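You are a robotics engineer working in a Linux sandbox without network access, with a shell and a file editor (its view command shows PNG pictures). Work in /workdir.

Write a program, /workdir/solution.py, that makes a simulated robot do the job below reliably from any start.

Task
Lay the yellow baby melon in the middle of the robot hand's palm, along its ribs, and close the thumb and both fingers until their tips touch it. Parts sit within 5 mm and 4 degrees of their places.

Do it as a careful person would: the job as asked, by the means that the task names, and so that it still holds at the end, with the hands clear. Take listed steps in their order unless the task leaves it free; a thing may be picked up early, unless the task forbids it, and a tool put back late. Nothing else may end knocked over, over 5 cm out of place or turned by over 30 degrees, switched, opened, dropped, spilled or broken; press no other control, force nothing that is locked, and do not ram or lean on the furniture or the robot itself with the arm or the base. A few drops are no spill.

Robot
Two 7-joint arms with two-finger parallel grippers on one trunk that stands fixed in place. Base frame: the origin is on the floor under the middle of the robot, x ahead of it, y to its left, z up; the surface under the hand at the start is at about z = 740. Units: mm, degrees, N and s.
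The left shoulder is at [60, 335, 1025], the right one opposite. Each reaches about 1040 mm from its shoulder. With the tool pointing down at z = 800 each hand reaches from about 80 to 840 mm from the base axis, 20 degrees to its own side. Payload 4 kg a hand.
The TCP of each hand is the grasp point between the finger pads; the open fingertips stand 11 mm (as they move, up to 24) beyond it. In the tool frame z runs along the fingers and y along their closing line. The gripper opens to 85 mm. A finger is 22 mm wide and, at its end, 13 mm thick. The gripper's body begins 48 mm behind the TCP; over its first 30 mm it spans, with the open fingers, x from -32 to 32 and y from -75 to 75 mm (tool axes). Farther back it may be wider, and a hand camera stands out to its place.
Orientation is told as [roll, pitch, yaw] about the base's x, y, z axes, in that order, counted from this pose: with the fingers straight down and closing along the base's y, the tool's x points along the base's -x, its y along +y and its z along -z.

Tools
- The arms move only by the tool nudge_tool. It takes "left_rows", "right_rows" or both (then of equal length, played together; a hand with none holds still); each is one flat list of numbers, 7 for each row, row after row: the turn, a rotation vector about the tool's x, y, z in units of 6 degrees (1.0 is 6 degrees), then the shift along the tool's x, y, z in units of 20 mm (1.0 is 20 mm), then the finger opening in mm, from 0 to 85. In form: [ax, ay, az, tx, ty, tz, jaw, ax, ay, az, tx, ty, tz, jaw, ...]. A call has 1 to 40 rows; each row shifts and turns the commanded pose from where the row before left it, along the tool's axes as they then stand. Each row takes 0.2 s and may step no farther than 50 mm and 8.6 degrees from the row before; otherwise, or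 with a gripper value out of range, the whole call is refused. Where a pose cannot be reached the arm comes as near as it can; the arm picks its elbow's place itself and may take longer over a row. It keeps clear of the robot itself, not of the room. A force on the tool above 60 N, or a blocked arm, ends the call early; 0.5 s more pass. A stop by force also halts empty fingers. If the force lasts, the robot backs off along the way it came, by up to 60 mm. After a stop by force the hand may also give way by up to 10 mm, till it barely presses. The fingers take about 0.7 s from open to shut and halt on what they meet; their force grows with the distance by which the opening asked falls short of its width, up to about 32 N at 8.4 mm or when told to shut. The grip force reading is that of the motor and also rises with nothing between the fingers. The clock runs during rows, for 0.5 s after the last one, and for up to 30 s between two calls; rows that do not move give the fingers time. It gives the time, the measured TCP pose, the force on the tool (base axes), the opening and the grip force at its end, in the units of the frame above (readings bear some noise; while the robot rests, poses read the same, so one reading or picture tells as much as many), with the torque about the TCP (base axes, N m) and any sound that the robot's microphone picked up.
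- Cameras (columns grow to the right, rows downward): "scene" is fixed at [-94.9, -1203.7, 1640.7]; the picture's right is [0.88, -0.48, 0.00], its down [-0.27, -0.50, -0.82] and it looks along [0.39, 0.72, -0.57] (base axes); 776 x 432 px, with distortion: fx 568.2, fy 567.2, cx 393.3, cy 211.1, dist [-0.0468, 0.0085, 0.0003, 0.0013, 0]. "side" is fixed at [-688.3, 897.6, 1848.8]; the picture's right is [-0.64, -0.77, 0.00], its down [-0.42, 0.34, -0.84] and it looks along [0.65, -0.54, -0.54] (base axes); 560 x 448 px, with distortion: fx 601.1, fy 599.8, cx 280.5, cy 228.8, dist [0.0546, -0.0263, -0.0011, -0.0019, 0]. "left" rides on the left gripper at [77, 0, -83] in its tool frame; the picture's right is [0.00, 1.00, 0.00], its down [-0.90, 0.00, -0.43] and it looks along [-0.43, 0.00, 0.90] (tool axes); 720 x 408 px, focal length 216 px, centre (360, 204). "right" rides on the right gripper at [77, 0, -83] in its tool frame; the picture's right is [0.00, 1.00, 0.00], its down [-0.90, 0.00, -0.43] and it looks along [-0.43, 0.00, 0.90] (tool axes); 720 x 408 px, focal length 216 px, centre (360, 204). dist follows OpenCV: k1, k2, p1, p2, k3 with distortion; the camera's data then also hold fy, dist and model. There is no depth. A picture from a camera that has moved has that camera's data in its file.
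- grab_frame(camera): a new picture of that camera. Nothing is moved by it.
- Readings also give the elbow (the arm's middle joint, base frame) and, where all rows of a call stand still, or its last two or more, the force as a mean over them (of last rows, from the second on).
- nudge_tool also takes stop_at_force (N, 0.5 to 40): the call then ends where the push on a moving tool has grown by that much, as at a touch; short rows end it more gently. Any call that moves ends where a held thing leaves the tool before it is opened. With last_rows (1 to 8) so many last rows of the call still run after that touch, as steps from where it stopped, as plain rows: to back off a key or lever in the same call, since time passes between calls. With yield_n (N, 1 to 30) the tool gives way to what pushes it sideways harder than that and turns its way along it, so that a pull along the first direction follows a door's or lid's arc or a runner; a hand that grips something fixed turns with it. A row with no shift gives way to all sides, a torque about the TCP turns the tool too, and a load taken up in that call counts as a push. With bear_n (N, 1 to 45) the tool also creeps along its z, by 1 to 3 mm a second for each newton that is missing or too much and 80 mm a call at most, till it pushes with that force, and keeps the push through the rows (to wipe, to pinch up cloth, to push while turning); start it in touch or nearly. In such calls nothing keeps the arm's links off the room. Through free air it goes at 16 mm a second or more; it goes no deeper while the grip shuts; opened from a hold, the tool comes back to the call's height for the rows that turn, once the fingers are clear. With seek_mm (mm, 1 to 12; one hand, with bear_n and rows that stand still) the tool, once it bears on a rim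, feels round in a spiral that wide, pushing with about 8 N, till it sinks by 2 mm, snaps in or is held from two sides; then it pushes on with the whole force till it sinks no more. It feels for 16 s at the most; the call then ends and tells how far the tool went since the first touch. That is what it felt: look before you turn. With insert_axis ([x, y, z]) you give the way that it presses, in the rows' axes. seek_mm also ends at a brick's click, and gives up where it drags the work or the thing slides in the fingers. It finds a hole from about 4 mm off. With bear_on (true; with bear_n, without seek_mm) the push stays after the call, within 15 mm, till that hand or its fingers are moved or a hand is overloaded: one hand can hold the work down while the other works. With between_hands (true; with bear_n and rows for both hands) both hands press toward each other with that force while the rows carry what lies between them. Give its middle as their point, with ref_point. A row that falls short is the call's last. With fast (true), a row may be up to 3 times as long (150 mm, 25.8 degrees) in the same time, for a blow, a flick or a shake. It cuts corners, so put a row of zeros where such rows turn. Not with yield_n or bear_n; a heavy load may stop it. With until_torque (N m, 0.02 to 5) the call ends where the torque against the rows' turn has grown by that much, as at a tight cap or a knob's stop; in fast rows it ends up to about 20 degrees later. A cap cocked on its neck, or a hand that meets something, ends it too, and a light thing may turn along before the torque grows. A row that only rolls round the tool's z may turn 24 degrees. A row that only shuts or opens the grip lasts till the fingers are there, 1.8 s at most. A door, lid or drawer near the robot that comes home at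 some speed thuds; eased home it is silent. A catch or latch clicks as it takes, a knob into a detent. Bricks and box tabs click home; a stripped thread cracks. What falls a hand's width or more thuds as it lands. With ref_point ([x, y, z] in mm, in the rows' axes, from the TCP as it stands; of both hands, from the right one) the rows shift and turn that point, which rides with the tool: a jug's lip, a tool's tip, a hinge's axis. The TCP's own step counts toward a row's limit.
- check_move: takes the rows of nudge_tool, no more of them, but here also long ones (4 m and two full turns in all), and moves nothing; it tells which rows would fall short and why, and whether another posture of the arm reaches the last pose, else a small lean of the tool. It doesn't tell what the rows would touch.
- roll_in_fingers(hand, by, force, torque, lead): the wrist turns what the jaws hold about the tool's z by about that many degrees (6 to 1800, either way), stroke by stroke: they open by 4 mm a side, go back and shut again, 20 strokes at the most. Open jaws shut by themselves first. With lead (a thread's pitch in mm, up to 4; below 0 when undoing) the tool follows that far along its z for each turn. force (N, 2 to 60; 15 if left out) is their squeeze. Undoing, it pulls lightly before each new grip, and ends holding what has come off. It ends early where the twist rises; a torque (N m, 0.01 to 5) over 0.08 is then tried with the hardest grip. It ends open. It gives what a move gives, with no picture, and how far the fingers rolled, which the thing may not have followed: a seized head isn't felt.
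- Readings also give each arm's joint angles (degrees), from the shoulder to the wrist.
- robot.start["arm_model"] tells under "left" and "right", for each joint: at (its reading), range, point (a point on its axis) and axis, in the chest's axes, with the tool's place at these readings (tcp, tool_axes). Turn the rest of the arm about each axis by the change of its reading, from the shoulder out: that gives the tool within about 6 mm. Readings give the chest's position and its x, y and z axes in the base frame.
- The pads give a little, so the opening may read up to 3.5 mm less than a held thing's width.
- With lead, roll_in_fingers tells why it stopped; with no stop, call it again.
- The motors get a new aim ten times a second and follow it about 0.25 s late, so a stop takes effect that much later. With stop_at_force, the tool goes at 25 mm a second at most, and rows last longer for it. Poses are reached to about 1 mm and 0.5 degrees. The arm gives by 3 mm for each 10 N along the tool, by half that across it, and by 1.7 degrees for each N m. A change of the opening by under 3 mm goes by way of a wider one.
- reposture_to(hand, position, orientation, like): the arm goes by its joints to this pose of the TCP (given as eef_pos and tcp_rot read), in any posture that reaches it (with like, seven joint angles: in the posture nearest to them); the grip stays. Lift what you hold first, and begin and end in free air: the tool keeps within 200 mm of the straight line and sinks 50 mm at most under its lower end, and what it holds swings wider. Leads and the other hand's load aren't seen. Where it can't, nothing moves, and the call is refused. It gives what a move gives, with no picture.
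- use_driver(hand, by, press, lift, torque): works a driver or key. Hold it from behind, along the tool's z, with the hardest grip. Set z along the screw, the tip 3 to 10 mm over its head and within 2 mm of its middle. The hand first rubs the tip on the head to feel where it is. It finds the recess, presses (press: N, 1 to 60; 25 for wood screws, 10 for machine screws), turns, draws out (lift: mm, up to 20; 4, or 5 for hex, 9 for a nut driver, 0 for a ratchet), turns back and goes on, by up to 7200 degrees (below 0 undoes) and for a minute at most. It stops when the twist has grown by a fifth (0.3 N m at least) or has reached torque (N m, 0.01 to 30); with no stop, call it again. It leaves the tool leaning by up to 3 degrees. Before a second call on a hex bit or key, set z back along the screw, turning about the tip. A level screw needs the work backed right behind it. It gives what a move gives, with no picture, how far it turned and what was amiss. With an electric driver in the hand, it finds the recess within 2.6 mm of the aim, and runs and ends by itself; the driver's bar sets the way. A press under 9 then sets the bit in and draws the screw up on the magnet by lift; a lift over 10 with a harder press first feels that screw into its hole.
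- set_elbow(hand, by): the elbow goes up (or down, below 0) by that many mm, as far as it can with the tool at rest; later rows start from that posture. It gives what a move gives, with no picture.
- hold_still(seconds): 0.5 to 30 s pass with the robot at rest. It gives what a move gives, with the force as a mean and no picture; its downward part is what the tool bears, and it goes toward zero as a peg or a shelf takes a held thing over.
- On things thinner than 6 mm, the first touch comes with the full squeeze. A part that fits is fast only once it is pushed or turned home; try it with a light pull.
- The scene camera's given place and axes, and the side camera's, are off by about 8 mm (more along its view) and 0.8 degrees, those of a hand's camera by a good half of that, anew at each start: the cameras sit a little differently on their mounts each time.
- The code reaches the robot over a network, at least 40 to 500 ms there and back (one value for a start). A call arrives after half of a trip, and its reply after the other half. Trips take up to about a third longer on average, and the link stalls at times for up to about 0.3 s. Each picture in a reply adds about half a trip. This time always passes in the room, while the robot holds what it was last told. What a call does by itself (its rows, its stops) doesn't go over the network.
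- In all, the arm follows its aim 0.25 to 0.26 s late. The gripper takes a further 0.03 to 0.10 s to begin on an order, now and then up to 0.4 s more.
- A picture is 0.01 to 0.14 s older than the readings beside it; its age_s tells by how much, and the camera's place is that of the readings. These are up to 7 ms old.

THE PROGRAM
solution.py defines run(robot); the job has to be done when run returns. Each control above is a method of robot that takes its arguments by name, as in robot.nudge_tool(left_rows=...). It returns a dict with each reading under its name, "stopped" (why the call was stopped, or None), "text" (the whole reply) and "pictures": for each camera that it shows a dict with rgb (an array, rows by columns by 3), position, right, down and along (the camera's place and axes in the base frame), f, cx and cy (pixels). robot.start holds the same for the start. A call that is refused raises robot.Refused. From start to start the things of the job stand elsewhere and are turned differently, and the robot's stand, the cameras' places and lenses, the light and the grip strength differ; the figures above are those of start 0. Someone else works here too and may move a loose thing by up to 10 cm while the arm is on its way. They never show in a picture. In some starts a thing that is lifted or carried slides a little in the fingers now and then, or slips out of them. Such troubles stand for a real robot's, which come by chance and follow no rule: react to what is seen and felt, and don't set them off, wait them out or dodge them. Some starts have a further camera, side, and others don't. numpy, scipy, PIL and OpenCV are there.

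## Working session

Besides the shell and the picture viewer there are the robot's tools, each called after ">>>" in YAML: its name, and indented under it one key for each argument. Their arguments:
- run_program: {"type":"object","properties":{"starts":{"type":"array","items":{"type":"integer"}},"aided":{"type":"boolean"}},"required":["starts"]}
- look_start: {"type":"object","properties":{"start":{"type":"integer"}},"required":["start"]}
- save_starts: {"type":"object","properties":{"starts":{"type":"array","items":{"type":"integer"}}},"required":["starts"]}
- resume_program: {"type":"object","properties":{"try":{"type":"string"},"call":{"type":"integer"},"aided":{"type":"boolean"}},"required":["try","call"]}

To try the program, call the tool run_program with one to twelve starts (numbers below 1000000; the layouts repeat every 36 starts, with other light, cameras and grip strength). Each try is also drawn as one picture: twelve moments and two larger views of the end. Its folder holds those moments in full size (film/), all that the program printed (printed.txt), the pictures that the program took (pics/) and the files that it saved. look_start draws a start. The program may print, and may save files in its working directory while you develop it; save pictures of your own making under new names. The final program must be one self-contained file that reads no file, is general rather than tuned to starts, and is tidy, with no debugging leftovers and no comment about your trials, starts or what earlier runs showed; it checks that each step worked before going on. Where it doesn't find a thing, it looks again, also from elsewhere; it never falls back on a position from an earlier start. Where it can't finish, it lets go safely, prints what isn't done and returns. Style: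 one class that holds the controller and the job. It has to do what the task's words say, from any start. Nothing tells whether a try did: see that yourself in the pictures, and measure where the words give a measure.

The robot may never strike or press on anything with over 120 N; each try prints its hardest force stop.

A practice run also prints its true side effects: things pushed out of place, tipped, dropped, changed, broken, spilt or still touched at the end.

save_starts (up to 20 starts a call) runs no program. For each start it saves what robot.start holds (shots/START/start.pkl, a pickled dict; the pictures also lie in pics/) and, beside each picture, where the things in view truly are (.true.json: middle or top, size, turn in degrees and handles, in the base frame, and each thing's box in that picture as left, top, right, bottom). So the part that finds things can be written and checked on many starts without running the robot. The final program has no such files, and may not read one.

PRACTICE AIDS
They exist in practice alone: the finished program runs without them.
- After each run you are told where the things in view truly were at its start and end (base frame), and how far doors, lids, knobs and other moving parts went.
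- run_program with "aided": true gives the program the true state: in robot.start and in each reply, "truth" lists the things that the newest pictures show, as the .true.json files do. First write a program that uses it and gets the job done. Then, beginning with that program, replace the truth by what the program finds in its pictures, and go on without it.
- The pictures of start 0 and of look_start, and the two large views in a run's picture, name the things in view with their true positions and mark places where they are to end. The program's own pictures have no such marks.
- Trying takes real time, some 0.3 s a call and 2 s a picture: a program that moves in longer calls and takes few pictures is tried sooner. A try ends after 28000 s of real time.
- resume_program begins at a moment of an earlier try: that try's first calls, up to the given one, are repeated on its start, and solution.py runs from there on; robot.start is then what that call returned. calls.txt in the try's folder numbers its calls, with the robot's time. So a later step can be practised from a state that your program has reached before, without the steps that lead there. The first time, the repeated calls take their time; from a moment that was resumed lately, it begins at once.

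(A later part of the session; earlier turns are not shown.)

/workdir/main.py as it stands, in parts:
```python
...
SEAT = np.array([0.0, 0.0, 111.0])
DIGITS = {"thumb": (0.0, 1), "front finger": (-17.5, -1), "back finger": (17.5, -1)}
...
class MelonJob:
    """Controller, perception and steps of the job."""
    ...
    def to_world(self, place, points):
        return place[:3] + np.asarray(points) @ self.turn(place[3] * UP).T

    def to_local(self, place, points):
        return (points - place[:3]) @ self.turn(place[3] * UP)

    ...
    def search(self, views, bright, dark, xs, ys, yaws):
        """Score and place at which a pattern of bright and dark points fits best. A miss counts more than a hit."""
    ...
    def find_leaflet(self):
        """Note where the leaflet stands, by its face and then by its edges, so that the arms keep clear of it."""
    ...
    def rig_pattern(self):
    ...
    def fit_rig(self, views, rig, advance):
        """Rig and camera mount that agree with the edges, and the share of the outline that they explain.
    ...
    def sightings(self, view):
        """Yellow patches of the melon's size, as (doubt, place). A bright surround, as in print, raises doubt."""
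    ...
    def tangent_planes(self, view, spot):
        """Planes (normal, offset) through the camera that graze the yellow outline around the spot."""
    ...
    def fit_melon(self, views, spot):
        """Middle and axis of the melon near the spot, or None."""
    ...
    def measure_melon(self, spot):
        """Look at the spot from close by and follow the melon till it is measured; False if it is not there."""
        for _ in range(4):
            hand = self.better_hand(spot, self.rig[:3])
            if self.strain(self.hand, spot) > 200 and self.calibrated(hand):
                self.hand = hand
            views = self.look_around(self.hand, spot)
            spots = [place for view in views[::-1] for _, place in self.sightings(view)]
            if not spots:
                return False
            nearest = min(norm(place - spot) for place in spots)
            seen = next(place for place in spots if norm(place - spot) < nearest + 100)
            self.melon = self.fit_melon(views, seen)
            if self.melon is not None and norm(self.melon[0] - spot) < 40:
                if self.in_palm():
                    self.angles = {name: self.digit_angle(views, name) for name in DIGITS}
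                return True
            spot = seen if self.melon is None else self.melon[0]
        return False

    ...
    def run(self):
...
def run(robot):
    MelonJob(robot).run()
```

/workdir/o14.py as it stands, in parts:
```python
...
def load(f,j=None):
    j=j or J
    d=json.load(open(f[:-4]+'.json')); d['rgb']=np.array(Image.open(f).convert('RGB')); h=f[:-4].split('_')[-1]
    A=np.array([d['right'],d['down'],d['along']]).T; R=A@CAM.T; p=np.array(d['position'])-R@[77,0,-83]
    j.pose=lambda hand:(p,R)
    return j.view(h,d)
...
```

View /workdir/v/f456789.png

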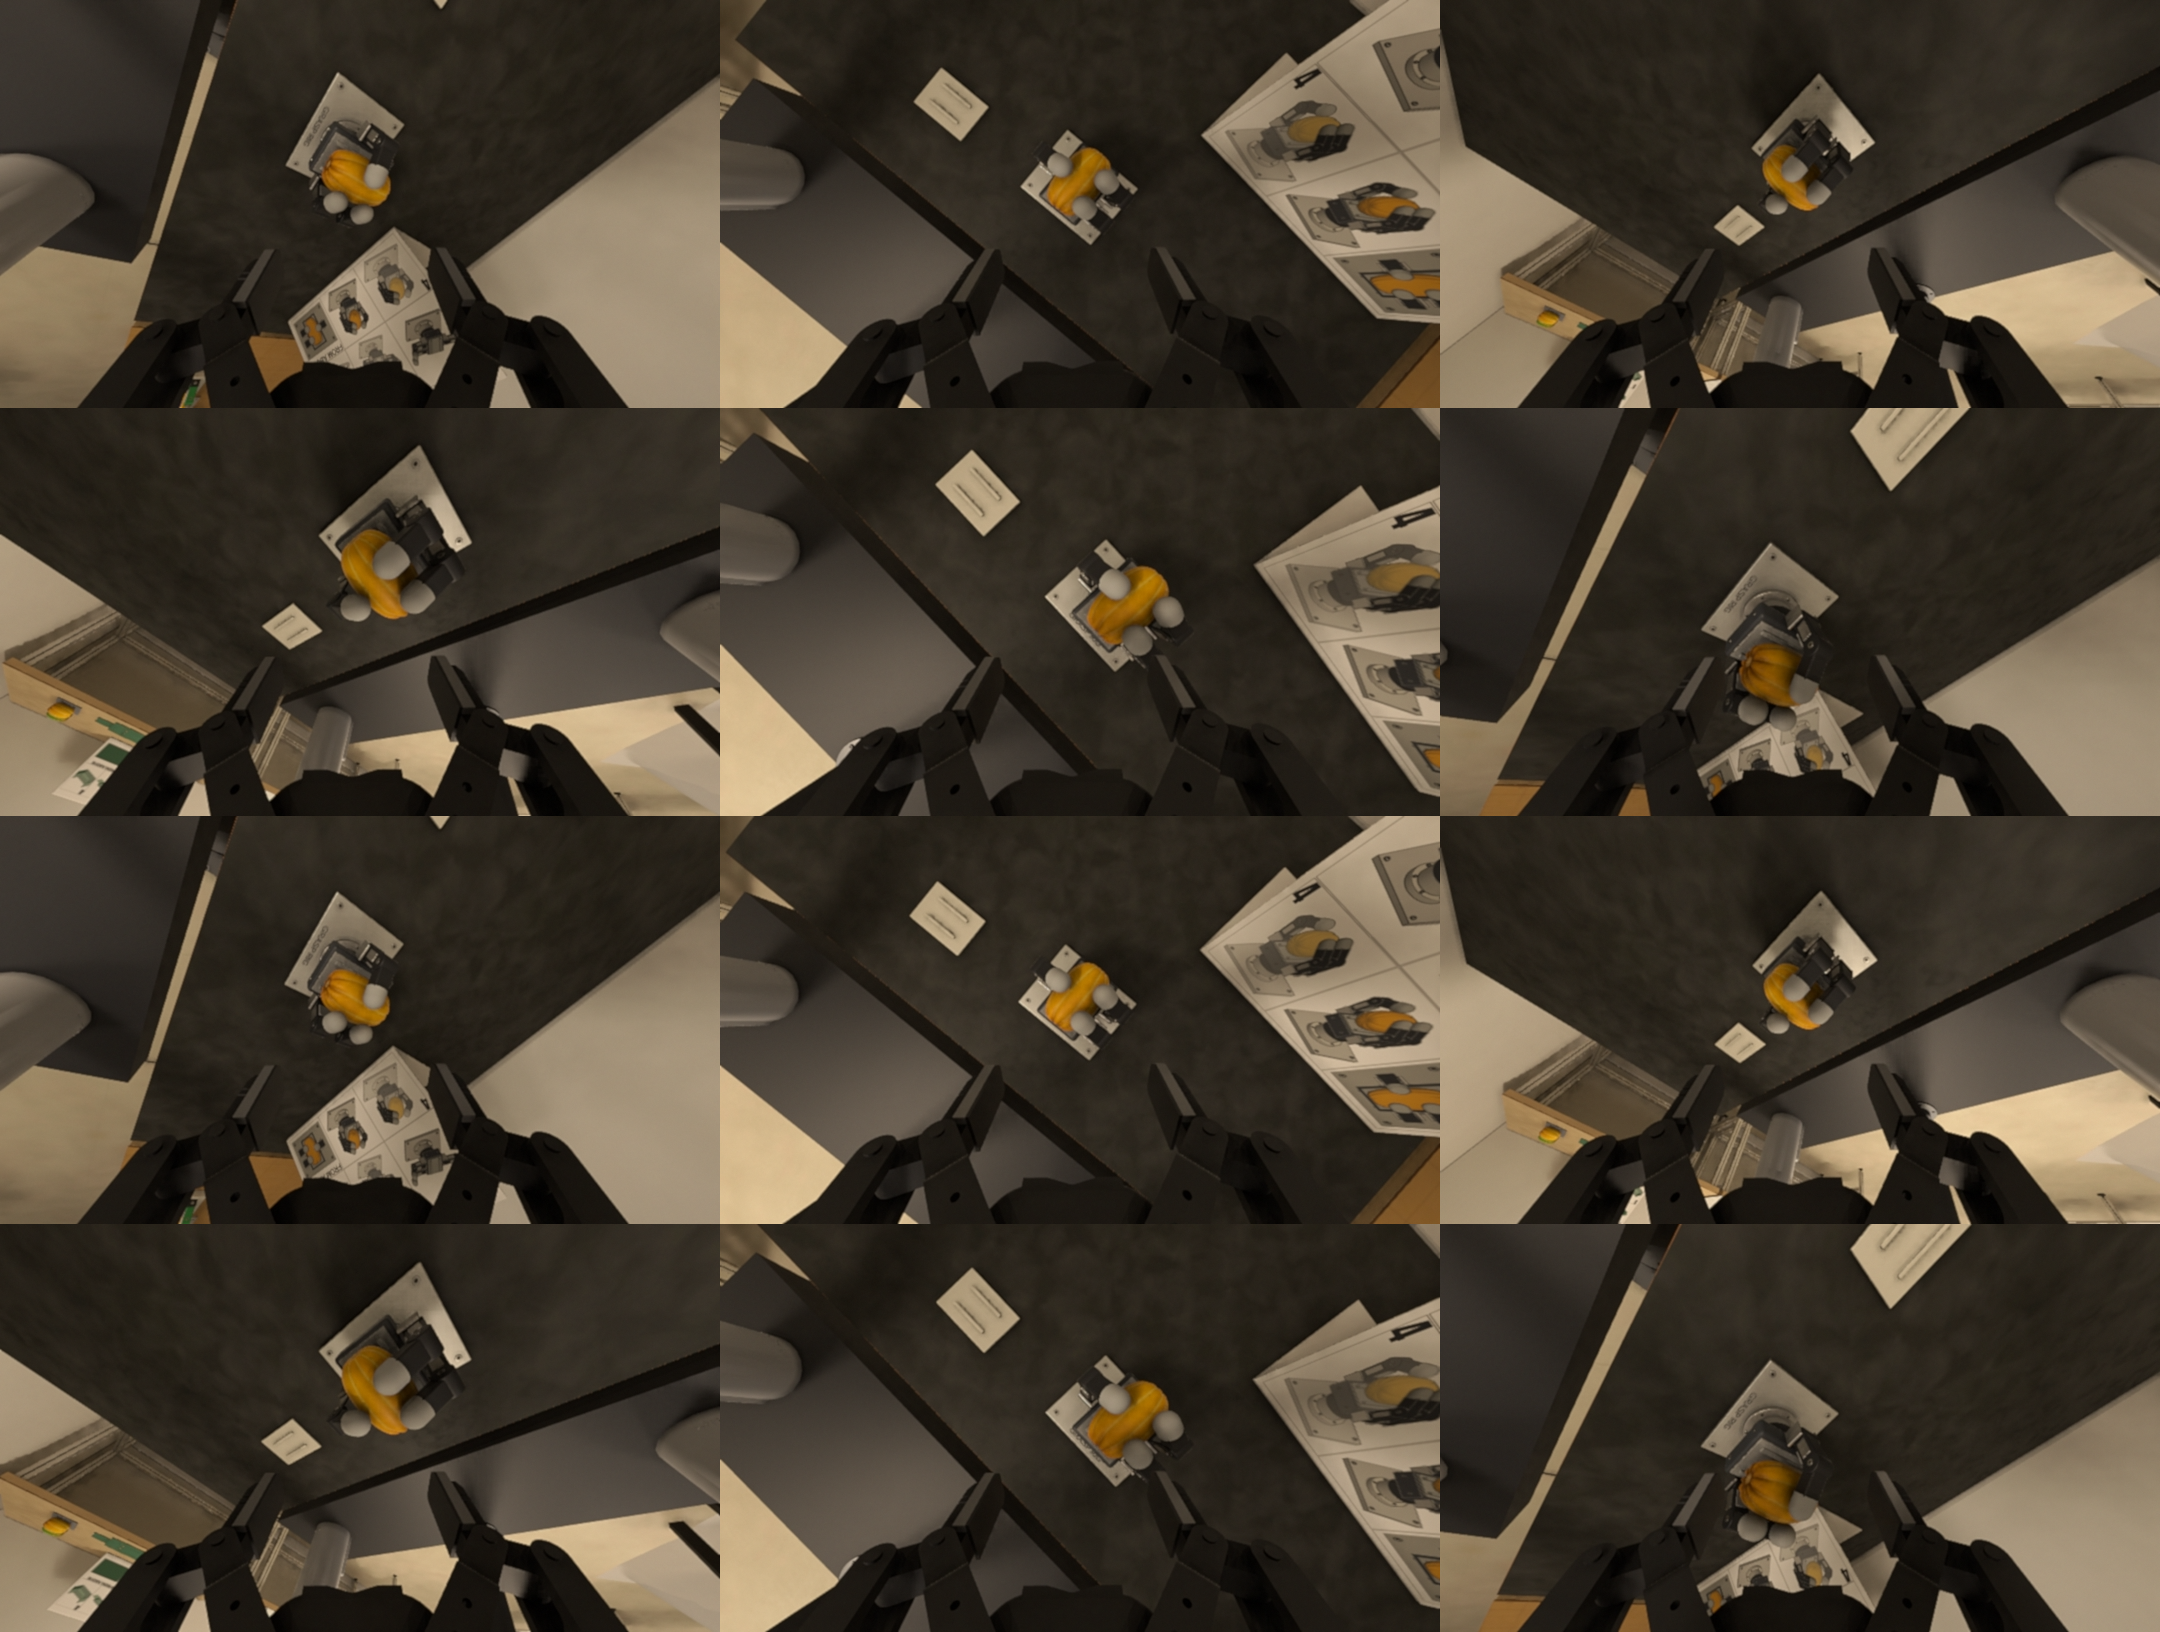

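```bash
cd /workdir; cat > o30.py <<'E'
from o14 import *
d='runs/033_start456789/pics/'
j=J
j.first_views=[load(d+f) for f in ('000_left.png','000_right.png','006_left.png','015_right.png')]
views=[load(d+t+'_right.png') for t in ('022','026','030')]
near=np.arange(-18,19,3)
s,r=j.search(views,*j.rig_pattern(),370+near,-70+near,[f+a for f in (0,180) for a in range(-12,13)])
fits=[j.fit_rig(views,r,a) for a in (0,11,-11,22,-22)]
rig,mount,share=max(fits,key=lambda f:f[2]); print(rig,mount,share)
j.mounts['right']=mount; j.rig=rig
j.find_leaflet(); print(j.leaflet)
j.angles=dict.fromkeys(DIGITS,81.)
spot=j.to_world(rig,SEAT)
n=['091','095','098','181','185','188','191','194','198','201','204','207','210','213','217']
for i in range(0,15,3):
    if i==3: spot=j.to_world(rig,SEAT)
    views=[load(d+t+'_right.png') for t in n[i:i+3]]
    sp=[[ (round(float(a),2),p.round()) for a,p in j.sightings(v)] for v in views]; print(sp)
    spots=[place for view in views[::-1] for _,place in j.sightings(view)]
    nearest=min(norm(p-spot) for p in spots); seen=next(p for p in spots if norm(p-spot)<nearest+100)
    m=j.fit_melon(views,seen); m2=j.fit_melon(views,j.to_world(rig,SEAT))
    print(' spot',spot,'seen',seen,'fit',m,'fit from seat',m2)
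    spot=seen if m is None else m[0]
E
python o30.py
```

```text
[369.89 -69.55 740.72   0.39] [-0.    0.04  0.08  2.91 -4.19 -2.38] 0.9964285714285714
[ 642. -384.  740.  -96.]
[[(0.23, array([372., -72., 856.]))], [(0.56, array([371., -70., 857.]))], [(0.4, array([368., -69., 853.]))]]
 spot [369.89 -69.55 851.72] seen [367.93 -68.53 853.05] fit (array([370.78, -69.57, 849.81]), array([-1.  , -0.02,  0.  ])) fit from seat (array([370.78, -69.57, 849.81]), array([1.  , 0.02, 0.  ]))
[[(0.64, array([378., -82., 824.]))], [(0.74, array([374., -64., 814.]))], [(0.45, array([359., -11., 772.]))]]
 spot [369.89 -69.55 851.72] seen [358.75 -11.34 772.23] fit None fit from seat (array([370.98, -70.17, 849.93]), array([1.  , 0.02, 0.  ]))
[[(0.42, array([362., -42., 804.]))], [(0.62, array([375., -73., 827.]))], [(0.41, array([ 387., -103.,  817.]))]]
 spot [358.75 -11.34 772.23] seen [ 386.69 -102.59  817.11] fit (array([371.21, -69.06, 848.23]), array([ 1., -0.,  0.])) fit from seat (array([370.93, -69.12, 848.33]), array([-1., -0.,  0.]))
[[(0.65, array([378., -82., 825.]))], [(0.74, array([374., -64., 816.]))], [(0.42, array([358., -11., 773.]))]]
 spot [371.21 -69.06 848.23] seen [358.38 -11.23 773.49] fit None fit from seat (array([370.95, -70.21, 849.9 ]), array([-1.  , -0.02,  0.  ]))
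[[(0.42, array([362., -43., 804.]))], [(0.61, array([376., -72., 827.]))], [(0.41, array([ 387., -103.,  817.]))]]
 spot [358.38 -11.23 773.49] seen [ 386.92 -103.31  816.9 ] fit (array([371.27, -69.18, 848.11]), array([ 1.  , -0.01,  0.  ])) fit from seat (array([370.9 , -69.08, 848.56]), array([ 1., -0.,  0.]))
```

```bash
cd /workdir; cat > o31.py <<'E'
import os
os.environ['OMP_NUM_THREADS']='1'; os.environ['OPENBLAS_NUM_THREADS']='1'
from o14 import *
from multiprocessing import Pool
C={(370,-120):[0,2,3,12,14,24,27],(370,-70):[1,7,21],(370,-170):[4,5,16,33],(370,-220):[13],(370,-20):[19],(420,-70):[11,32],(420,-120):[15,17,23,25],(420,-170):[22,26,28],(420,-20):[18,30,31],(470,-220):[6,8],(470,-70):[9,10,20],(470,-170):[29],(470,-120):[34,35]}
C={k:c for c,ks in C.items() for k in ks}
def one(run):
    j=MelonJob(types.SimpleNamespace(start=pickle.load(open('shots/0/start.pkl','rb'))))
    s=int(run.split('start')[-1]); cx,cy=C[s%36]
    fs=sorted(f for f in glob.glob(run+'/pics/*.png') if not os.path.basename(f).startswith('000'))
    hand=fs[-1][:-4].split('_')[-1]
    if not fs[2].endswith(hand+'.png'): return run,'other hand'
    views=[load(f,j) for f in fs[2:5]]
    fits=[j.fit_rig(views,np.array([cx,cy,740.,0]),a) for a in (0,11,-11)]
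    rig,mount,share=max(fits,key=lambda f:f[2])
    if share<0.65: return run,'no rig'
    j.mounts[hand]=mount; j.rig=rig; j.angles=dict.fromkeys(DIGITS,81.)
    spot=j.to_world(rig,SEAT)
    views=[load(f,j) for f in fs[-3:]]
    spots=[place for view in views[::-1] for _,place in j.sightings(view)]
    nearest=min(norm(p-spot) for p in spots); seen=next(p for p in spots if norm(p-spot)<nearest+100)
    out=[]
    for st in (seen,spot):
        m=j.fit_melon(views,st); n=sum(len(j.tangent_planes(v,st)) for v in views)
        out.append((n,None if m is None else (j.to_local(rig,m[0])-SEAT).round(1).tolist()))
    return run,len(spots),round(norm(seen-spot)),out
if __name__=='__main__':
    with Pool(4) as p:
        for r in p.imap(one,sorted(glob.glob('runs/03[0-4]_start*'))): print(*r)
E
nproc; time python o31.py
```

```text
2
runs/030_start216 4 39 [(108, [0.1, -0.7, -1.3]), (108, [0.1, -0.7, -1.3])]
runs/030_start217 6 37 [(108, [-0.9, -0.9, -2.0]), (108, [-0.9, -0.9, -2.0])]
runs/030_start218 6 31 [(108, [2.3, -1.0, -2.2]), (108, [2.3, -1.0, -2.2])]
runs/030_start219 5 46 [(108, [2.0, -0.9, -1.8]), (108, [2.0, -0.9, -1.8])]
runs/030_start220 7 27 [(108, [-0.4, 0.8, -2.1]), (108, [-0.4, 0.8, -2.1])]
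runs/030_start221 6 33 [(108, [1.3, -1.6, -2.3]), (108, [1.3, -1.6, -2.3])]
runs/030_start222 4 31 [(108, [1.0, 0.0, -2.3]), (108, [1.0, 0.0, -2.3])]
runs/030_start223 6 25 [(108, [-1.2, -0.1, -1.8]), (108, [-1.2, -0.1, -1.8])]
runs/030_start224 5 28 [(108, [-1.2, -0.2, -2.1]), (108, [-1.2, -0.2, -2.1])]
runs/030_start225 6 44 [(108, [-1.0, 0.4, -1.9]), (108, [-1.0, 0.4, -1.9])]
runs/030_start226 6 50 [(108, [0.9, 0.2, -1.7]), (108, [0.9, 0.2, -1.7])]
runs/030_start227 7 35 [(108, [0.7, 0.0, -2.3]), (108, [0.7, 0.0, -2.3])]
runs/031_start228 4 30 [(108, [0.3, -0.8, -1.2]), (108, [0.3, -0.8, -1.2])]
runs/031_start229 6 28 [(108, [-1.0, -1.5, -2.2]), (108, [-1.0, -1.5, -2.2])]
runs/031_start230 6 39 [(108, [-1.8, -1.2, -1.8]), (108, [-1.8, -1.2, -1.8])]
runs/031_start231 5 30 [(108, [-0.4, -1.1, -1.9]), (108, [-0.4, -1.1, -1.9])]
runs/031_start232 4 28 [(108, [-0.4, 0.3, -1.7]), (108, [-0.4, 0.3, -1.7])]
runs/031_start233 4 37 [(108, [-2.2, -0.5, -1.4]), (108, [-2.2, -0.5, -1.4])]
runs/031_start234 7 73 [(72, [0.7, 0.2, -3.0]), (108, [1.2, -0.8, -2.0])]
runs/031_start235 5 23 [(108, [-1.7, -0.1, -1.6]), (108, [-1.7, -0.1, -1.6])]
runs/031_start236 3 44 [(108, [0.1, 0.8, -2.0]), (108, [0.1, 0.8, -2.0])]
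runs/031_start237 4 27 [(108, [-1.2, -0.4, -1.0]), (108, [-1.2, -0.4, -1.0])]
runs/031_start238 4 36 [(108, [-0.8, 0.7, -1.2]), (108, [-0.8, 0.7, -1.2])]
runs/031_start239 4 45 [(108, [1.7, 0.3, -1.3]), (108, [1.7, 0.3, -1.3])]
runs/032_start240 5 35 [(108, [1.3, 1.4, -2.1]), (108, [1.3, 1.4, -2.1])]
runs/032_start241 6 33 [(108, [1.5, 0.1, -1.7]), (108, [1.5, 0.1, -1.7])]
runs/032_start242 6 26 [(108, [-0.1, 0.6, -1.7]), (108, [-0.1, 0.6, -1.7])]
runs/032_start243 4 27 [(108, [0.4, -0.3, -1.8]), (108, [0.4, -0.3, -1.8])]
runs/032_start244 4 33 [(108, [-1.3, 1.2, -1.7]), (108, [-1.3, 1.2, -1.7])]
runs/032_start245 6 29 [(108, [-1.3, -1.0, -2.4]), (108, [-1.3, -1.0, -2.4])]
runs/032_start246 5 74 [(72, [1.1, 1.1, -1.6]), (108, [1.5, 0.5, -1.4])]
runs/032_start247 7 41 [(108, [-1.5, 0.8, -1.9]), (108, [-1.5, 0.8, -1.9])]
runs/032_start248 6 42 [(108, [-2.6, -1.3, -1.5]), (108, [-2.6, -1.3, -1.5])]
runs/032_start249 6 32 [(108, [0.4, 0.6, -1.6]), (108, [0.4, 0.6, -1.6])]
runs/032_start250 5 35 [(108, [0.7, -0.2, -1.9]), (108, [0.7, -0.2, -1.9])]
runs/032_start251 4 41 [(108, [0.1, -0.5, -1.6]), (108, [0.1, -0.5, -1.6])]
runs/033_start104729 7 30 [(108, [-0.5, 0.9, -1.7]), (108, [-0.5, 0.9, -1.7])]
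runs/033_start199999 4 26 [(108, [0.1, 0.2, -1.2]), (108, [0.1, 0.2, -1.2])]
runs/033_start27182 6 27 [(108, [-0.8, 0.0, -1.6]), (108, [-0.8, 0.0, -1.6])]
runs/033_start3141 6 33 [(108, [0.3, -0.2, -2.0]), (108, [0.3, -0.2, -2.0])]
runs/033_start314159 4 37 [(108, [-0.2, 0.4, -1.5]), (108, [-0.2, 0.4, -1.5])]
runs/033_start377777 6 31 [(108, [0.3, -1.2, -1.0]), (108, [0.3, -1.2, -1.0])]
runs/033_start456789 3 51 [(72, [1.4, 0.4, -3.6]), (108, [1.0, 0.5, -3.1])]
runs/033_start58013 4 33 [(108, [0.8, -0.1, -0.9]), (108, [0.8, -0.1, -0.9])]
runs/033_start600613 6 27 [(108, [-0.6, 0.2, -1.6]), (108, [-0.6, 0.2, -1.6])]
runs/033_start717171 6 30 [(108, [1.9, -0.0, -2.4]), (108, [1.9, -0.0, -2.4])]
runs/033_start808080 5 38 [(108, [-0.3, 0.7, -2.1]), (108, [-0.3, 0.7, -2.1])]
runs/033_start976543 5 26 [(108, [0.0, -0.8, -1.6]), (108, [0.0, -0.8, -1.6])]
runs/034_start131071 7 50 [(108, [2.2, -0.4, -1.2]), (108, [2.2, -0.4, -1.2])]
runs/034_start15485 6 34 [(108, [-0.4, -1.2, -2.1]), (108, [-0.4, -1.2, -2.1])]
runs/034_start222227 4 33 [(108, [1.2, -0.8, -1.5]), (108, [1.2, -0.8, -1.5])]
runs/034_start350377 7 30 [(108, [1.6, -1.1, -1.9]), (108, [1.6, -1.1, -1.9])]
runs/034_start4099 7 50 [(108, [1.2, -0.6, -2.1]), (108, [1.2, -0.6, -2.1])]
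runs/034_start433494 7 27 [(108, [0.5, -0.0, -1.8]), (108, [0.5, -0.0, -1.8])]
runs/034_start524287 5 26 [(108, [-0.6, 1.0, -1.6]), (108, [-0.6, 1.0, -1.6])]
runs/034_start66601 6 39 [(108, [-0.9, 0.3, -1.7]), (108, [-0.9, 0.3, -1.7])]
runs/034_start678901 6 27 [(108, [0.8, -0.4, -1.6]), (108, [0.8, -0.4, -1.6])]
runs/034_start765432 4 32 [(108, [-1.1, -0.9, -1.5]), (108, [-1.1, -0.9, -1.5])]
runs/034_start864203 4 41 [(108, [0.3, -0.1, -1.4]), (108, [0.3, -0.1, -1.4])]
runs/034_start912367 5 66 [(72, [0.6, 0.7, -1.9]), (108, [1.4, -0.3, -1.7])]
real	1m22.590s
user	2m34.892s
sys	0m3.018s
```

```bash
cd /workdir; python - <<'E'
s=open('main.py').read()
old="            self.melon = self.fit_melon(views, seen)\n"
assert s.count(old)==1
s=s.replace(old,"            self.melon = self.fit_melon(views, spot) or self.fit_melon(views, seen)\n")
open('main.py','w').write(s)
E
cp main.py main_v8.py; cp main.py solution.py; diff main_v7.py solution.py; awk 'length>120' solution.py | wc -l; python -c "import solution"; md5sum solution.py; ls runs | sed 's/.*start//' | sort -n | uniq | awk '$1>=240 && $1<400' | tr '\n' ' '
```

```text
639c639
<             self.melon = self.fit_melon(views, seen)
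---
>             self.melon = self.fit_melon(views, spot) or self.fit_melon(views, seen)
0
44291fcb37c6239ce01dbb4c508208eb  solution.py
240 241 242 243 244 245 246 247 248 249 250 251 
```

>>> run_program:
  starts: [252,253,254,255,256,257,258,259,260,261,262,263]

```text
start 252: the program ran to its end; ended at 346 s after 160 calls; force stops 0; side effects: none; picture: runs/035_start252/film.png
truly, at the start (base frame, mm): baby melon middle [455.0, 258.0, 767.0], turned -44.0 degrees; robot thumb middle [370.0, -40.0, 826.0], turned to -0.0 degrees (shut 0.0, open 96.0); robot back finger middle [387.0, -200.0, 826.0], turned to -0.0 degrees (shut 0.0, open 96.0); robot front finger middle [352.0, -200.0, 826.0], turned to -0.0 degrees (shut 0.0, open 96.0); melon rest middle [340.0, 130.0, 744.0], turned -90.0 degrees
truly, at the end (base frame, mm): baby melon middle [370.0, -120.0, 851.0], turned 1.0 degrees; robot front finger middle [352.0, -161.0, 851.0], turned to 80.7 degrees (shut 0.0, open 96.0); robot back finger middle [387.0, -161.0, 851.0], turned to 81.2 degrees (shut 0.0, open 96.0); leaflet middle [673.0, -474.0, 873.0], turned -91.0 degrees
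truly, parts that move: robot thumb turns from 0 (shut) to 96 (open) degrees: -0 at the start, -0 to 81.5 on the way, 81 at the end; robot back finger turns from 0 (shut) to 96 (open) degrees: -0 at the start, -0 to 81.4 on the way, 81.2 at the end; robot front finger turns from 0 (shut) to 96 (open) degrees: -0 at the start, -0 to 80.7 on the way, 80.7 at the end
The melon slipped out of the fingers.
The melon lies in the palm, and the thumb and both fingers touch it.

start 253: the program ran to its end; ended at 311 s after 137 calls; force stops 0; side effects: none; picture: runs/035_start253/film.png
truly, at the start (base frame, mm): baby melon middle [485.0, 103.0, 767.0], turned -32.0 degrees; robot back finger middle [387.0, -150.0, 826.0], turned to -0.0 degrees (shut 0.0, open 96.0); robot front finger middle [352.0, -150.0, 826.0], turned to -0.0 degrees (shut 0.0, open 96.0); robot thumb middle [370.0, 10.0, 826.0], turned to -0.0 degrees (shut 0.0, open 96.0); melon rest middle [340.0, 180.0, 744.0], turned -90.0 degrees; leaflet middle [723.0, -355.0, 873.0], turned -89.0 degrees
truly, at the end (base frame, mm): baby melon middle [369.0, -71.0, 851.0], turned 0.0 degrees; robot front finger middle [352.0, -112.0, 851.0], turned to 80.0 degrees (shut 0.0, open 96.0); robot back finger middle [387.0, -112.0, 851.0], turned to 80.2 degrees (shut 0.0, open 96.0)
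truly, parts that move: robot back finger turns from 0 (shut) to 96 (open) degrees: -0 at the start, -0 to 80.4 on the way, 80.2 at the end; robot front finger turns from 0 (shut) to 96 (open) degrees: -0 at the start, -0 to 80.2 on the way, 80 at the end; robot thumb turns from 0 (shut) to 96 (open) degrees: -0 at the start, -0 to 81.6 on the way, 81.5 at the end
The melon lies in the palm, and the thumb and both fingers touch it.

start 254: the program ran to its end; ended at 418 s after 189 calls; force stops 0; side effects: none; picture: runs/035_start254/film.png
truly, at the start (base frame, mm): baby melon middle [251.0, 56.0, 767.0], turned -112.0 degrees; robot back finger middle [387.0, -200.0, 826.0], turned to -0.0 degrees (shut 0.0, open 96.0); robot front finger middle [352.0, -200.0, 826.0], turned to -0.0 degrees (shut 0.0, open 96.0); robot thumb middle [370.0, -40.0, 826.0], turned to -0.0 degrees (shut 0.0, open 96.0); leaflet middle [701.0, -376.0, 873.0], turned -100.0 degrees; melon rest middle [340.0, 130.0, 744.0], turned -90.0 degrees
truly, at the end (base frame, mm): baby melon middle [371.0, -121.0, 851.0], turned -180.0 degrees; robot front finger middle [352.0, -162.0, 851.0], turned to 80.3 degrees (shut 0.0, open 96.0); robot back finger middle [387.0, -162.0, 851.0], turned to 80.1 degrees (shut 0.0, open 96.0)
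truly, parts that move: robot back finger turns from 0 (shut) to 96 (open) degrees: -0 at the start, -0 to 80.5 on the way, 80.1 at the end; robot front finger turns from 0 (shut) to 96 (open) degrees: -0 at the start, -0 to 80.5 on the way, 80.3 at the end; robot thumb turns from 0 (shut) to 96 (open) degrees: -0 at the start, -0 to 81.4 on the way, 80.9 at the end
The melon slipped out of the fingers.
The melon is not where it was.
The melon lies in the palm, and the thumb and both fingers touch it.

start 255: the program ran to its end; ended at 269 s after 132 calls; force stops 0; side effects: none; picture: runs/035_start255/film.png
truly, at the start (base frame, mm): baby melon middle [439.0, 185.0, 767.0], turned 69.0 degrees; robot back finger middle [387.0, -200.0, 826.0], turned to -0.0 degrees (shut 0.0, open 96.0); robot front finger middle [352.0, -200.0, 826.0], turned to -0.0 degrees (shut 0.0, open 96.0); leaflet middle [650.0, -273.0, 873.0], turned -70.0 degrees; robot thumb middle [370.0, -40.0, 826.0], turned to -0.0 degrees (shut 0.0, open 96.0); melon rest middle [340.0, 130.0, 744.0], turned -90.0 degrees
truly, at the end (base frame, mm): baby melon middle [370.0, -121.0, 851.0], turned 1.0 degrees; robot front finger middle [352.0, -162.0, 851.0], turned to 80.2 degrees (shut 0.0, open 96.0); robot back finger middle [387.0, -161.0, 851.0], turned to 80.7 degrees (shut 0.0, open 96.0)
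truly, parts that move: robot back finger turns from 0 (shut) to 96 (open) degrees: -0 at the start, -0 to 81 on the way, 80.7 at the end; robot front finger turns from 0 (shut) to 96 (open) degrees: -0 at the start, -0 to 80.3 on the way, 80.2 at the end; robot thumb turns from 0 (shut) to 96 (open) degrees: -0 at the start, -0 to 81.4 on the way, 81.2 at the end
The melon lies in the palm, and the thumb and both fingers touch it.

start 256: the program ran to its end; ended at 309 s after 137 calls; force stops 0; side effects: none; picture: runs/035_start256/film.png
truly, at the start (base frame, mm): baby melon middle [246.0, 12.0, 767.0], turned 83.0 degrees; robot thumb middle [370.0, -90.0, 826.0], turned to -0.0 degrees (shut 0.0, open 96.0); robot back finger middle [387.0, -250.0, 826.0], turned to -0.0 degrees (shut 0.0, open 96.0); melon rest middle [340.0, 80.0, 744.0], turned -90.0 degrees; robot front finger middle [352.0, -250.0, 826.0], turned to -0.0 degrees (shut 0.0, open 96.0); leaflet middle [681.0, -428.0, 873.0], turned -103.0 degrees
truly, at the end (base frame, mm): baby melon middle [369.0, -171.0, 851.0], turned -180.0 degrees; robot front finger middle [352.0, -212.0, 851.0], turned to 80.3 degrees (shut 0.0, open 96.0); robot back finger middle [387.0, -211.0, 851.0], turned to 80.7 degrees (shut 0.0, open 96.0); robot thumb middle [370.0, -129.0, 851.0], turned to 81.1 degrees (shut 0.0, open 96.0); leaflet middle [681.0, -428.0, 873.0], turned -103.0 degrees
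truly, parts that move: robot thumb turns from 0 (shut) to 96 (open) degrees: -0 at the start, -0 to 81.2 on the way, 81.1 at the end; robot back finger turns from 0 (shut) to 96 (open) degrees: -0 at the start, -0 to 81.2 on the way, 80.7 at the end; robot front finger turns from 0 (shut) to 96 (open) degrees: -0 at the start, -0 to 80.6 on the way, 80.3 at the end
The melon lies in the palm, and the thumb and both fingers touch it.

start 257: the program ran to its end; ended at 305 s after 141 calls; force stops 0; side effects: none; picture: runs/035_start257/film.png
truly, at the start (base frame, mm): baby melon middle [274.0, 30.0, 767.0], turned -131.0 degrees; robot back finger middle [387.0, -250.0, 826.0], turned to -0.0 degrees (shut 0.0, open 96.0); robot front finger middle [352.0, -250.0, 826.0], turned to -0.0 degrees (shut 0.0, open 96.0); leaflet middle [712.0, -428.0, 873.0], turned -107.0 degrees; robot thumb middle [370.0, -90.0, 826.0], turned to -0.0 degrees (shut 0.0, open 96.0); melon rest middle [340.0, 80.0, 744.0], turned -90.0 degrees
truly, at the end (base frame, mm): baby melon middle [370.0, -169.0, 851.0], turned 0.0 degrees; robot front finger middle [352.0, -211.0, 851.0], turned to 81.4 degrees (shut 0.0, open 96.0); robot back finger middle [387.0, -211.0, 851.0], turned to 81.3 degrees (shut 0.0, open 96.0); robot thumb middle [370.0, -129.0, 851.0], turned to 80.5 degrees (shut 0.0, open 96.0)
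truly, parts that move: robot back finger turns from 0 (shut) to 96 (open) degrees: -0 at the start, -0 to 81.6 on the way, 81.3 at the end; robot front finger turns from 0 (shut) to 96 (open) degrees: -0 at the start, -0 to 81.7 on the way, 81.4 at the end; robot thumb turns from 0 (shut) to 96 (open) degrees: -0 at the start, -0 to 80.7 on the way, 80.5 at the end
The melon lies in the palm, and the thumb and both fingers touch it.

start 258: the program ran to its end; ended at 276 s after 135 calls; force stops 0; side effects: none; picture: runs/035_start258/film.png
truly, at the start (base frame, mm): baby melon middle [390.0, -74.0, 767.0], turned 74.0 degrees; robot back finger middle [487.0, -300.0, 826.0], turned to -0.0 degrees (shut 0.0, open 96.0); robot front finger middle [452.0, -300.0, 826.0], turned to -0.0 degrees (shut 0.0, open 96.0); leaflet middle [726.0, -384.0, 873.0], turned -75.0 degrees; robot thumb middle [470.0, -140.0, 826.0], turned to -0.0 degrees (shut 0.0, open 96.0); melon rest middle [440.0, 30.0, 744.0], turned -90.0 degrees
truly, at the end (base frame, mm): baby melon middle [471.0, -220.0, 851.0], turned -180.0 degrees; robot front finger middle [452.0, -261.0, 851.0], turned to 81.1 degrees (shut 0.0, open 96.0); robot back finger middle [487.0, -261.0, 851.0], turned to 80.8 degrees (shut 0.0, open 96.0); robot thumb middle [470.0, -179.0, 851.0], turned to 80.6 degrees (shut 0.0, open 96.0)
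truly, parts that move: robot back finger turns from 0 (shut) to 96 (open) degrees: -0 at the start, -0 to 81.3 on the way, 80.8 at the end; robot front finger turns from 0 (shut) to 96 (open) degrees: -0 at the start, -0 to 81.4 on the way, 81.1 at the end; robot thumb turns from 0 (shut) to 96 (open) degrees: -0 at the start, -0 to 80.7 on the way, 80.6 at the end
The melon lies in the palm, and the thumb and both fingers touch it.

start 259: the program ran to its end; ended at 278 s after 142 calls; force stops 0; side effects: none; picture: runs/035_start259/film.png
truly, at the start (base frame, mm): baby melon middle [251.0, 206.0, 767.0], turned 78.0 degrees; robot thumb middle [370.0, 10.0, 826.0], turned to -0.0 degrees (shut 0.0, open 96.0); robot back finger middle [387.0, -150.0, 826.0], turned to -0.0 degrees (shut 0.0, open 96.0); robot front finger middle [352.0, -150.0, 826.0], turned to -0.0 degrees (shut 0.0, open 96.0); melon rest middle [340.0, 180.0, 744.0], turned -90.0 degrees; leaflet middle [647.0, -315.0, 873.0], turned -88.0 degrees
truly, at the end (base frame, mm): baby melon middle [367.0, -71.0, 851.0], turned 0.0 degrees; leaflet middle [647.0, -315.0, 873.0], turned -88.0 degrees; robot front finger middle [352.0, -112.0, 851.0], turned to 79.7 degrees (shut 0.0, open 96.0); robot back finger middle [387.0, -111.0, 851.0], turned to 80.9 degrees (shut 0.0, open 96.0)
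truly, parts that move: robot thumb turns from 0 (shut) to 96 (open) degrees: -0 at the start, -0 to 81.7 on the way, 81.4 at the end; robot back finger turns from 0 (shut) to 96 (open) degrees: -0 at the start, -0 to 81.1 on the way, 80.9 at the end; robot front finger turns from 0 (shut) to 96 (open) degrees: -0 at the start, -0 to 79.8 on the way, 79.7 at the end
The melon lies in the palm, and the thumb and both fingers touch it.

start 260: the program ran to its end; ended at 308 s after 135 calls; force stops 0; side effects: none; picture: runs/035_start260/film.png
truly, at the start (base frame, mm): baby melon middle [369.0, -43.0, 767.0], turned 118.0 degrees; robot back finger middle [487.0, -300.0, 826.0], turned to -0.0 degrees (shut 0.0, open 96.0); robot front finger middle [452.0, -300.0, 826.0], turned to -0.0 degrees (shut 0.0, open 96.0); leaflet middle [788.0, -522.0, 873.0], turned -90.0 degrees; robot thumb middle [470.0, -140.0, 826.0], turned to -0.0 degrees (shut 0.0, open 96.0); melon rest middle [440.0, 30.0, 744.0], turned -90.0 degrees
truly, at the end (base frame, mm): baby melon middle [469.0, -222.0, 851.0], turned 0.0 degrees; robot front finger middle [452.0, -262.0, 851.0], turned to 79.7 degrees (shut 0.0, open 96.0); robot back finger middle [487.0, -262.0, 851.0], turned to 80.3 degrees (shut 0.0, open 96.0); robot thumb middle [470.0, -179.0, 851.0], turned to 81.6 degrees (shut 0.0, open 96.0)
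truly, parts that move: robot back finger turns from 0 (shut) to 96 (open) degrees: -0 at the start, -0 to 80.5 on the way, 80.3 at the end; robot front finger turns from 0 (shut) to 96 (open) degrees: -0 at the start, -0 to 79.9 on the way, 79.7 at the end; robot thumb turns from 0 (shut) to 96 (open) degrees: -0 at the start, -0 to 81.7 on the way, 81.6 at the end
The melon lies in the palm, and the thumb and both fingers touch it.

start 261: the program ran to its end; ended at 335 s after 142 calls; force stops 0; side effects: none; picture: runs/035_start261/film.png
truly, at the start (base frame, mm): baby melon middle [556.0, 148.0, 767.0], turned 44.0 degrees; robot back finger middle [487.0, -150.0, 826.0], turned to -0.0 degrees (shut 0.0, open 96.0); robot front finger middle [452.0, -150.0, 826.0], turned to -0.0 degrees (shut 0.0, open 96.0); robot thumb middle [470.0, 10.0, 826.0], turned to -0.0 degrees (shut 0.0, open 96.0); melon rest middle [440.0, 180.0, 744.0], turned -90.0 degrees; leaflet middle [830.0, -255.0, 873.0], turned -86.0 degrees
truly, at the end (base frame, mm): baby melon middle [470.0, -71.0, 851.0], turned 1.0 degrees
truly, parts that move: robot back finger turns from 0 (shut) to 96 (open) degrees: -0 at the start, -0 to 80.9 on the way, 80.7 at the end; robot front finger turns from 0 (shut) to 96 (open) degrees: -0 at the start, -0 to 80.3 on the way, 80.1 at the end; robot thumb turns from 0 (shut) to 96 (open) degrees: -0 at the start, -0 to 81.6 on the way, 81.2 at the end
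The melon lies in the palm, and the thumb and both fingers touch it.

start 262: the program ran to its end; ended at 298 s after 141 calls; force stops 0; side effects: none; picture: runs/035_start262/film.png
truly, at the start (base frame, mm): baby melon middle [584.0, 88.0, 767.0], turned -9.0 degrees; robot back finger middle [487.0, -150.0, 826.0], turned to -0.0 degrees (shut 0.0, open 96.0); robot front finger middle [452.0, -150.0, 826.0], turned to -0.0 degrees (shut 0.0, open 96.0); robot thumb middle [470.0, 10.0, 826.0], turned to -0.0 degrees (shut 0.0, open 96.0); melon rest middle [440.0, 180.0, 744.0], turned -90.0 degrees; leaflet middle [776.0, -337.0, 873.0], turned -97.0 degrees
truly, at the end (base frame, mm): baby melon middle [469.0, -71.0, 851.0], turned -1.0 degrees
truly, parts that move: robot back finger turns from 0 (shut) to 96 (open) degrees: -0 at the start, -0 to 80.7 on the way, 80.5 at the end; robot front finger turns from 0 (shut) to 96 (open) degrees: -0 at the start, -0 to 80.4 on the way, 80.1 at the end; robot thumb turns from 0 (shut) to 96 (open) degrees: -0 at the start, -0 to 81.7 on the way, 81.3 at the end
The melon lies in the palm, and the thumb and both fingers touch it.

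start 263: the program ran to its end; ended at 294 s after 136 calls; force stops 0; side effects: none; picture: runs/035_start263/film.png
truly, at the start (base frame, mm): baby melon middle [514.0, 126.0, 767.0], turned 65.0 degrees; robot back finger middle [437.0, -150.0, 826.0], turned to -0.0 degrees (shut 0.0, open 96.0); robot front finger middle [402.0, -150.0, 826.0], turned to -0.0 degrees (shut 0.0, open 96.0); robot thumb middle [420.0, 10.0, 826.0], turned to -0.0 degrees (shut 0.0, open 96.0); melon rest middle [390.0, 180.0, 744.0], turned -90.0 degrees; leaflet middle [770.0, -334.0, 873.0], turned -104.0 degrees
truly, at the end (base frame, mm): baby melon middle [422.0, -71.0, 851.0], turned 1.0 degrees; robot front finger middle [402.0, -111.0, 851.0], turned to 80.6 degrees (shut 0.0, open 96.0)
truly, parts that move: robot back finger turns from 0 (shut) to 96 (open) degrees: -0 at the start, -0 to 80.6 on the way, 80.3 at the end; robot front finger turns from 0 (shut) to 96 (open) degrees: -0 at the start, -0 to 80.9 on the way, 80.6 at the end; robot thumb turns from 0 (shut) to 96 (open) degrees: -0 at the start, -0 to 81.3 on the way, 81.2 at the end
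The melon lies in the palm, and the thumb and both fingers touch it.
```

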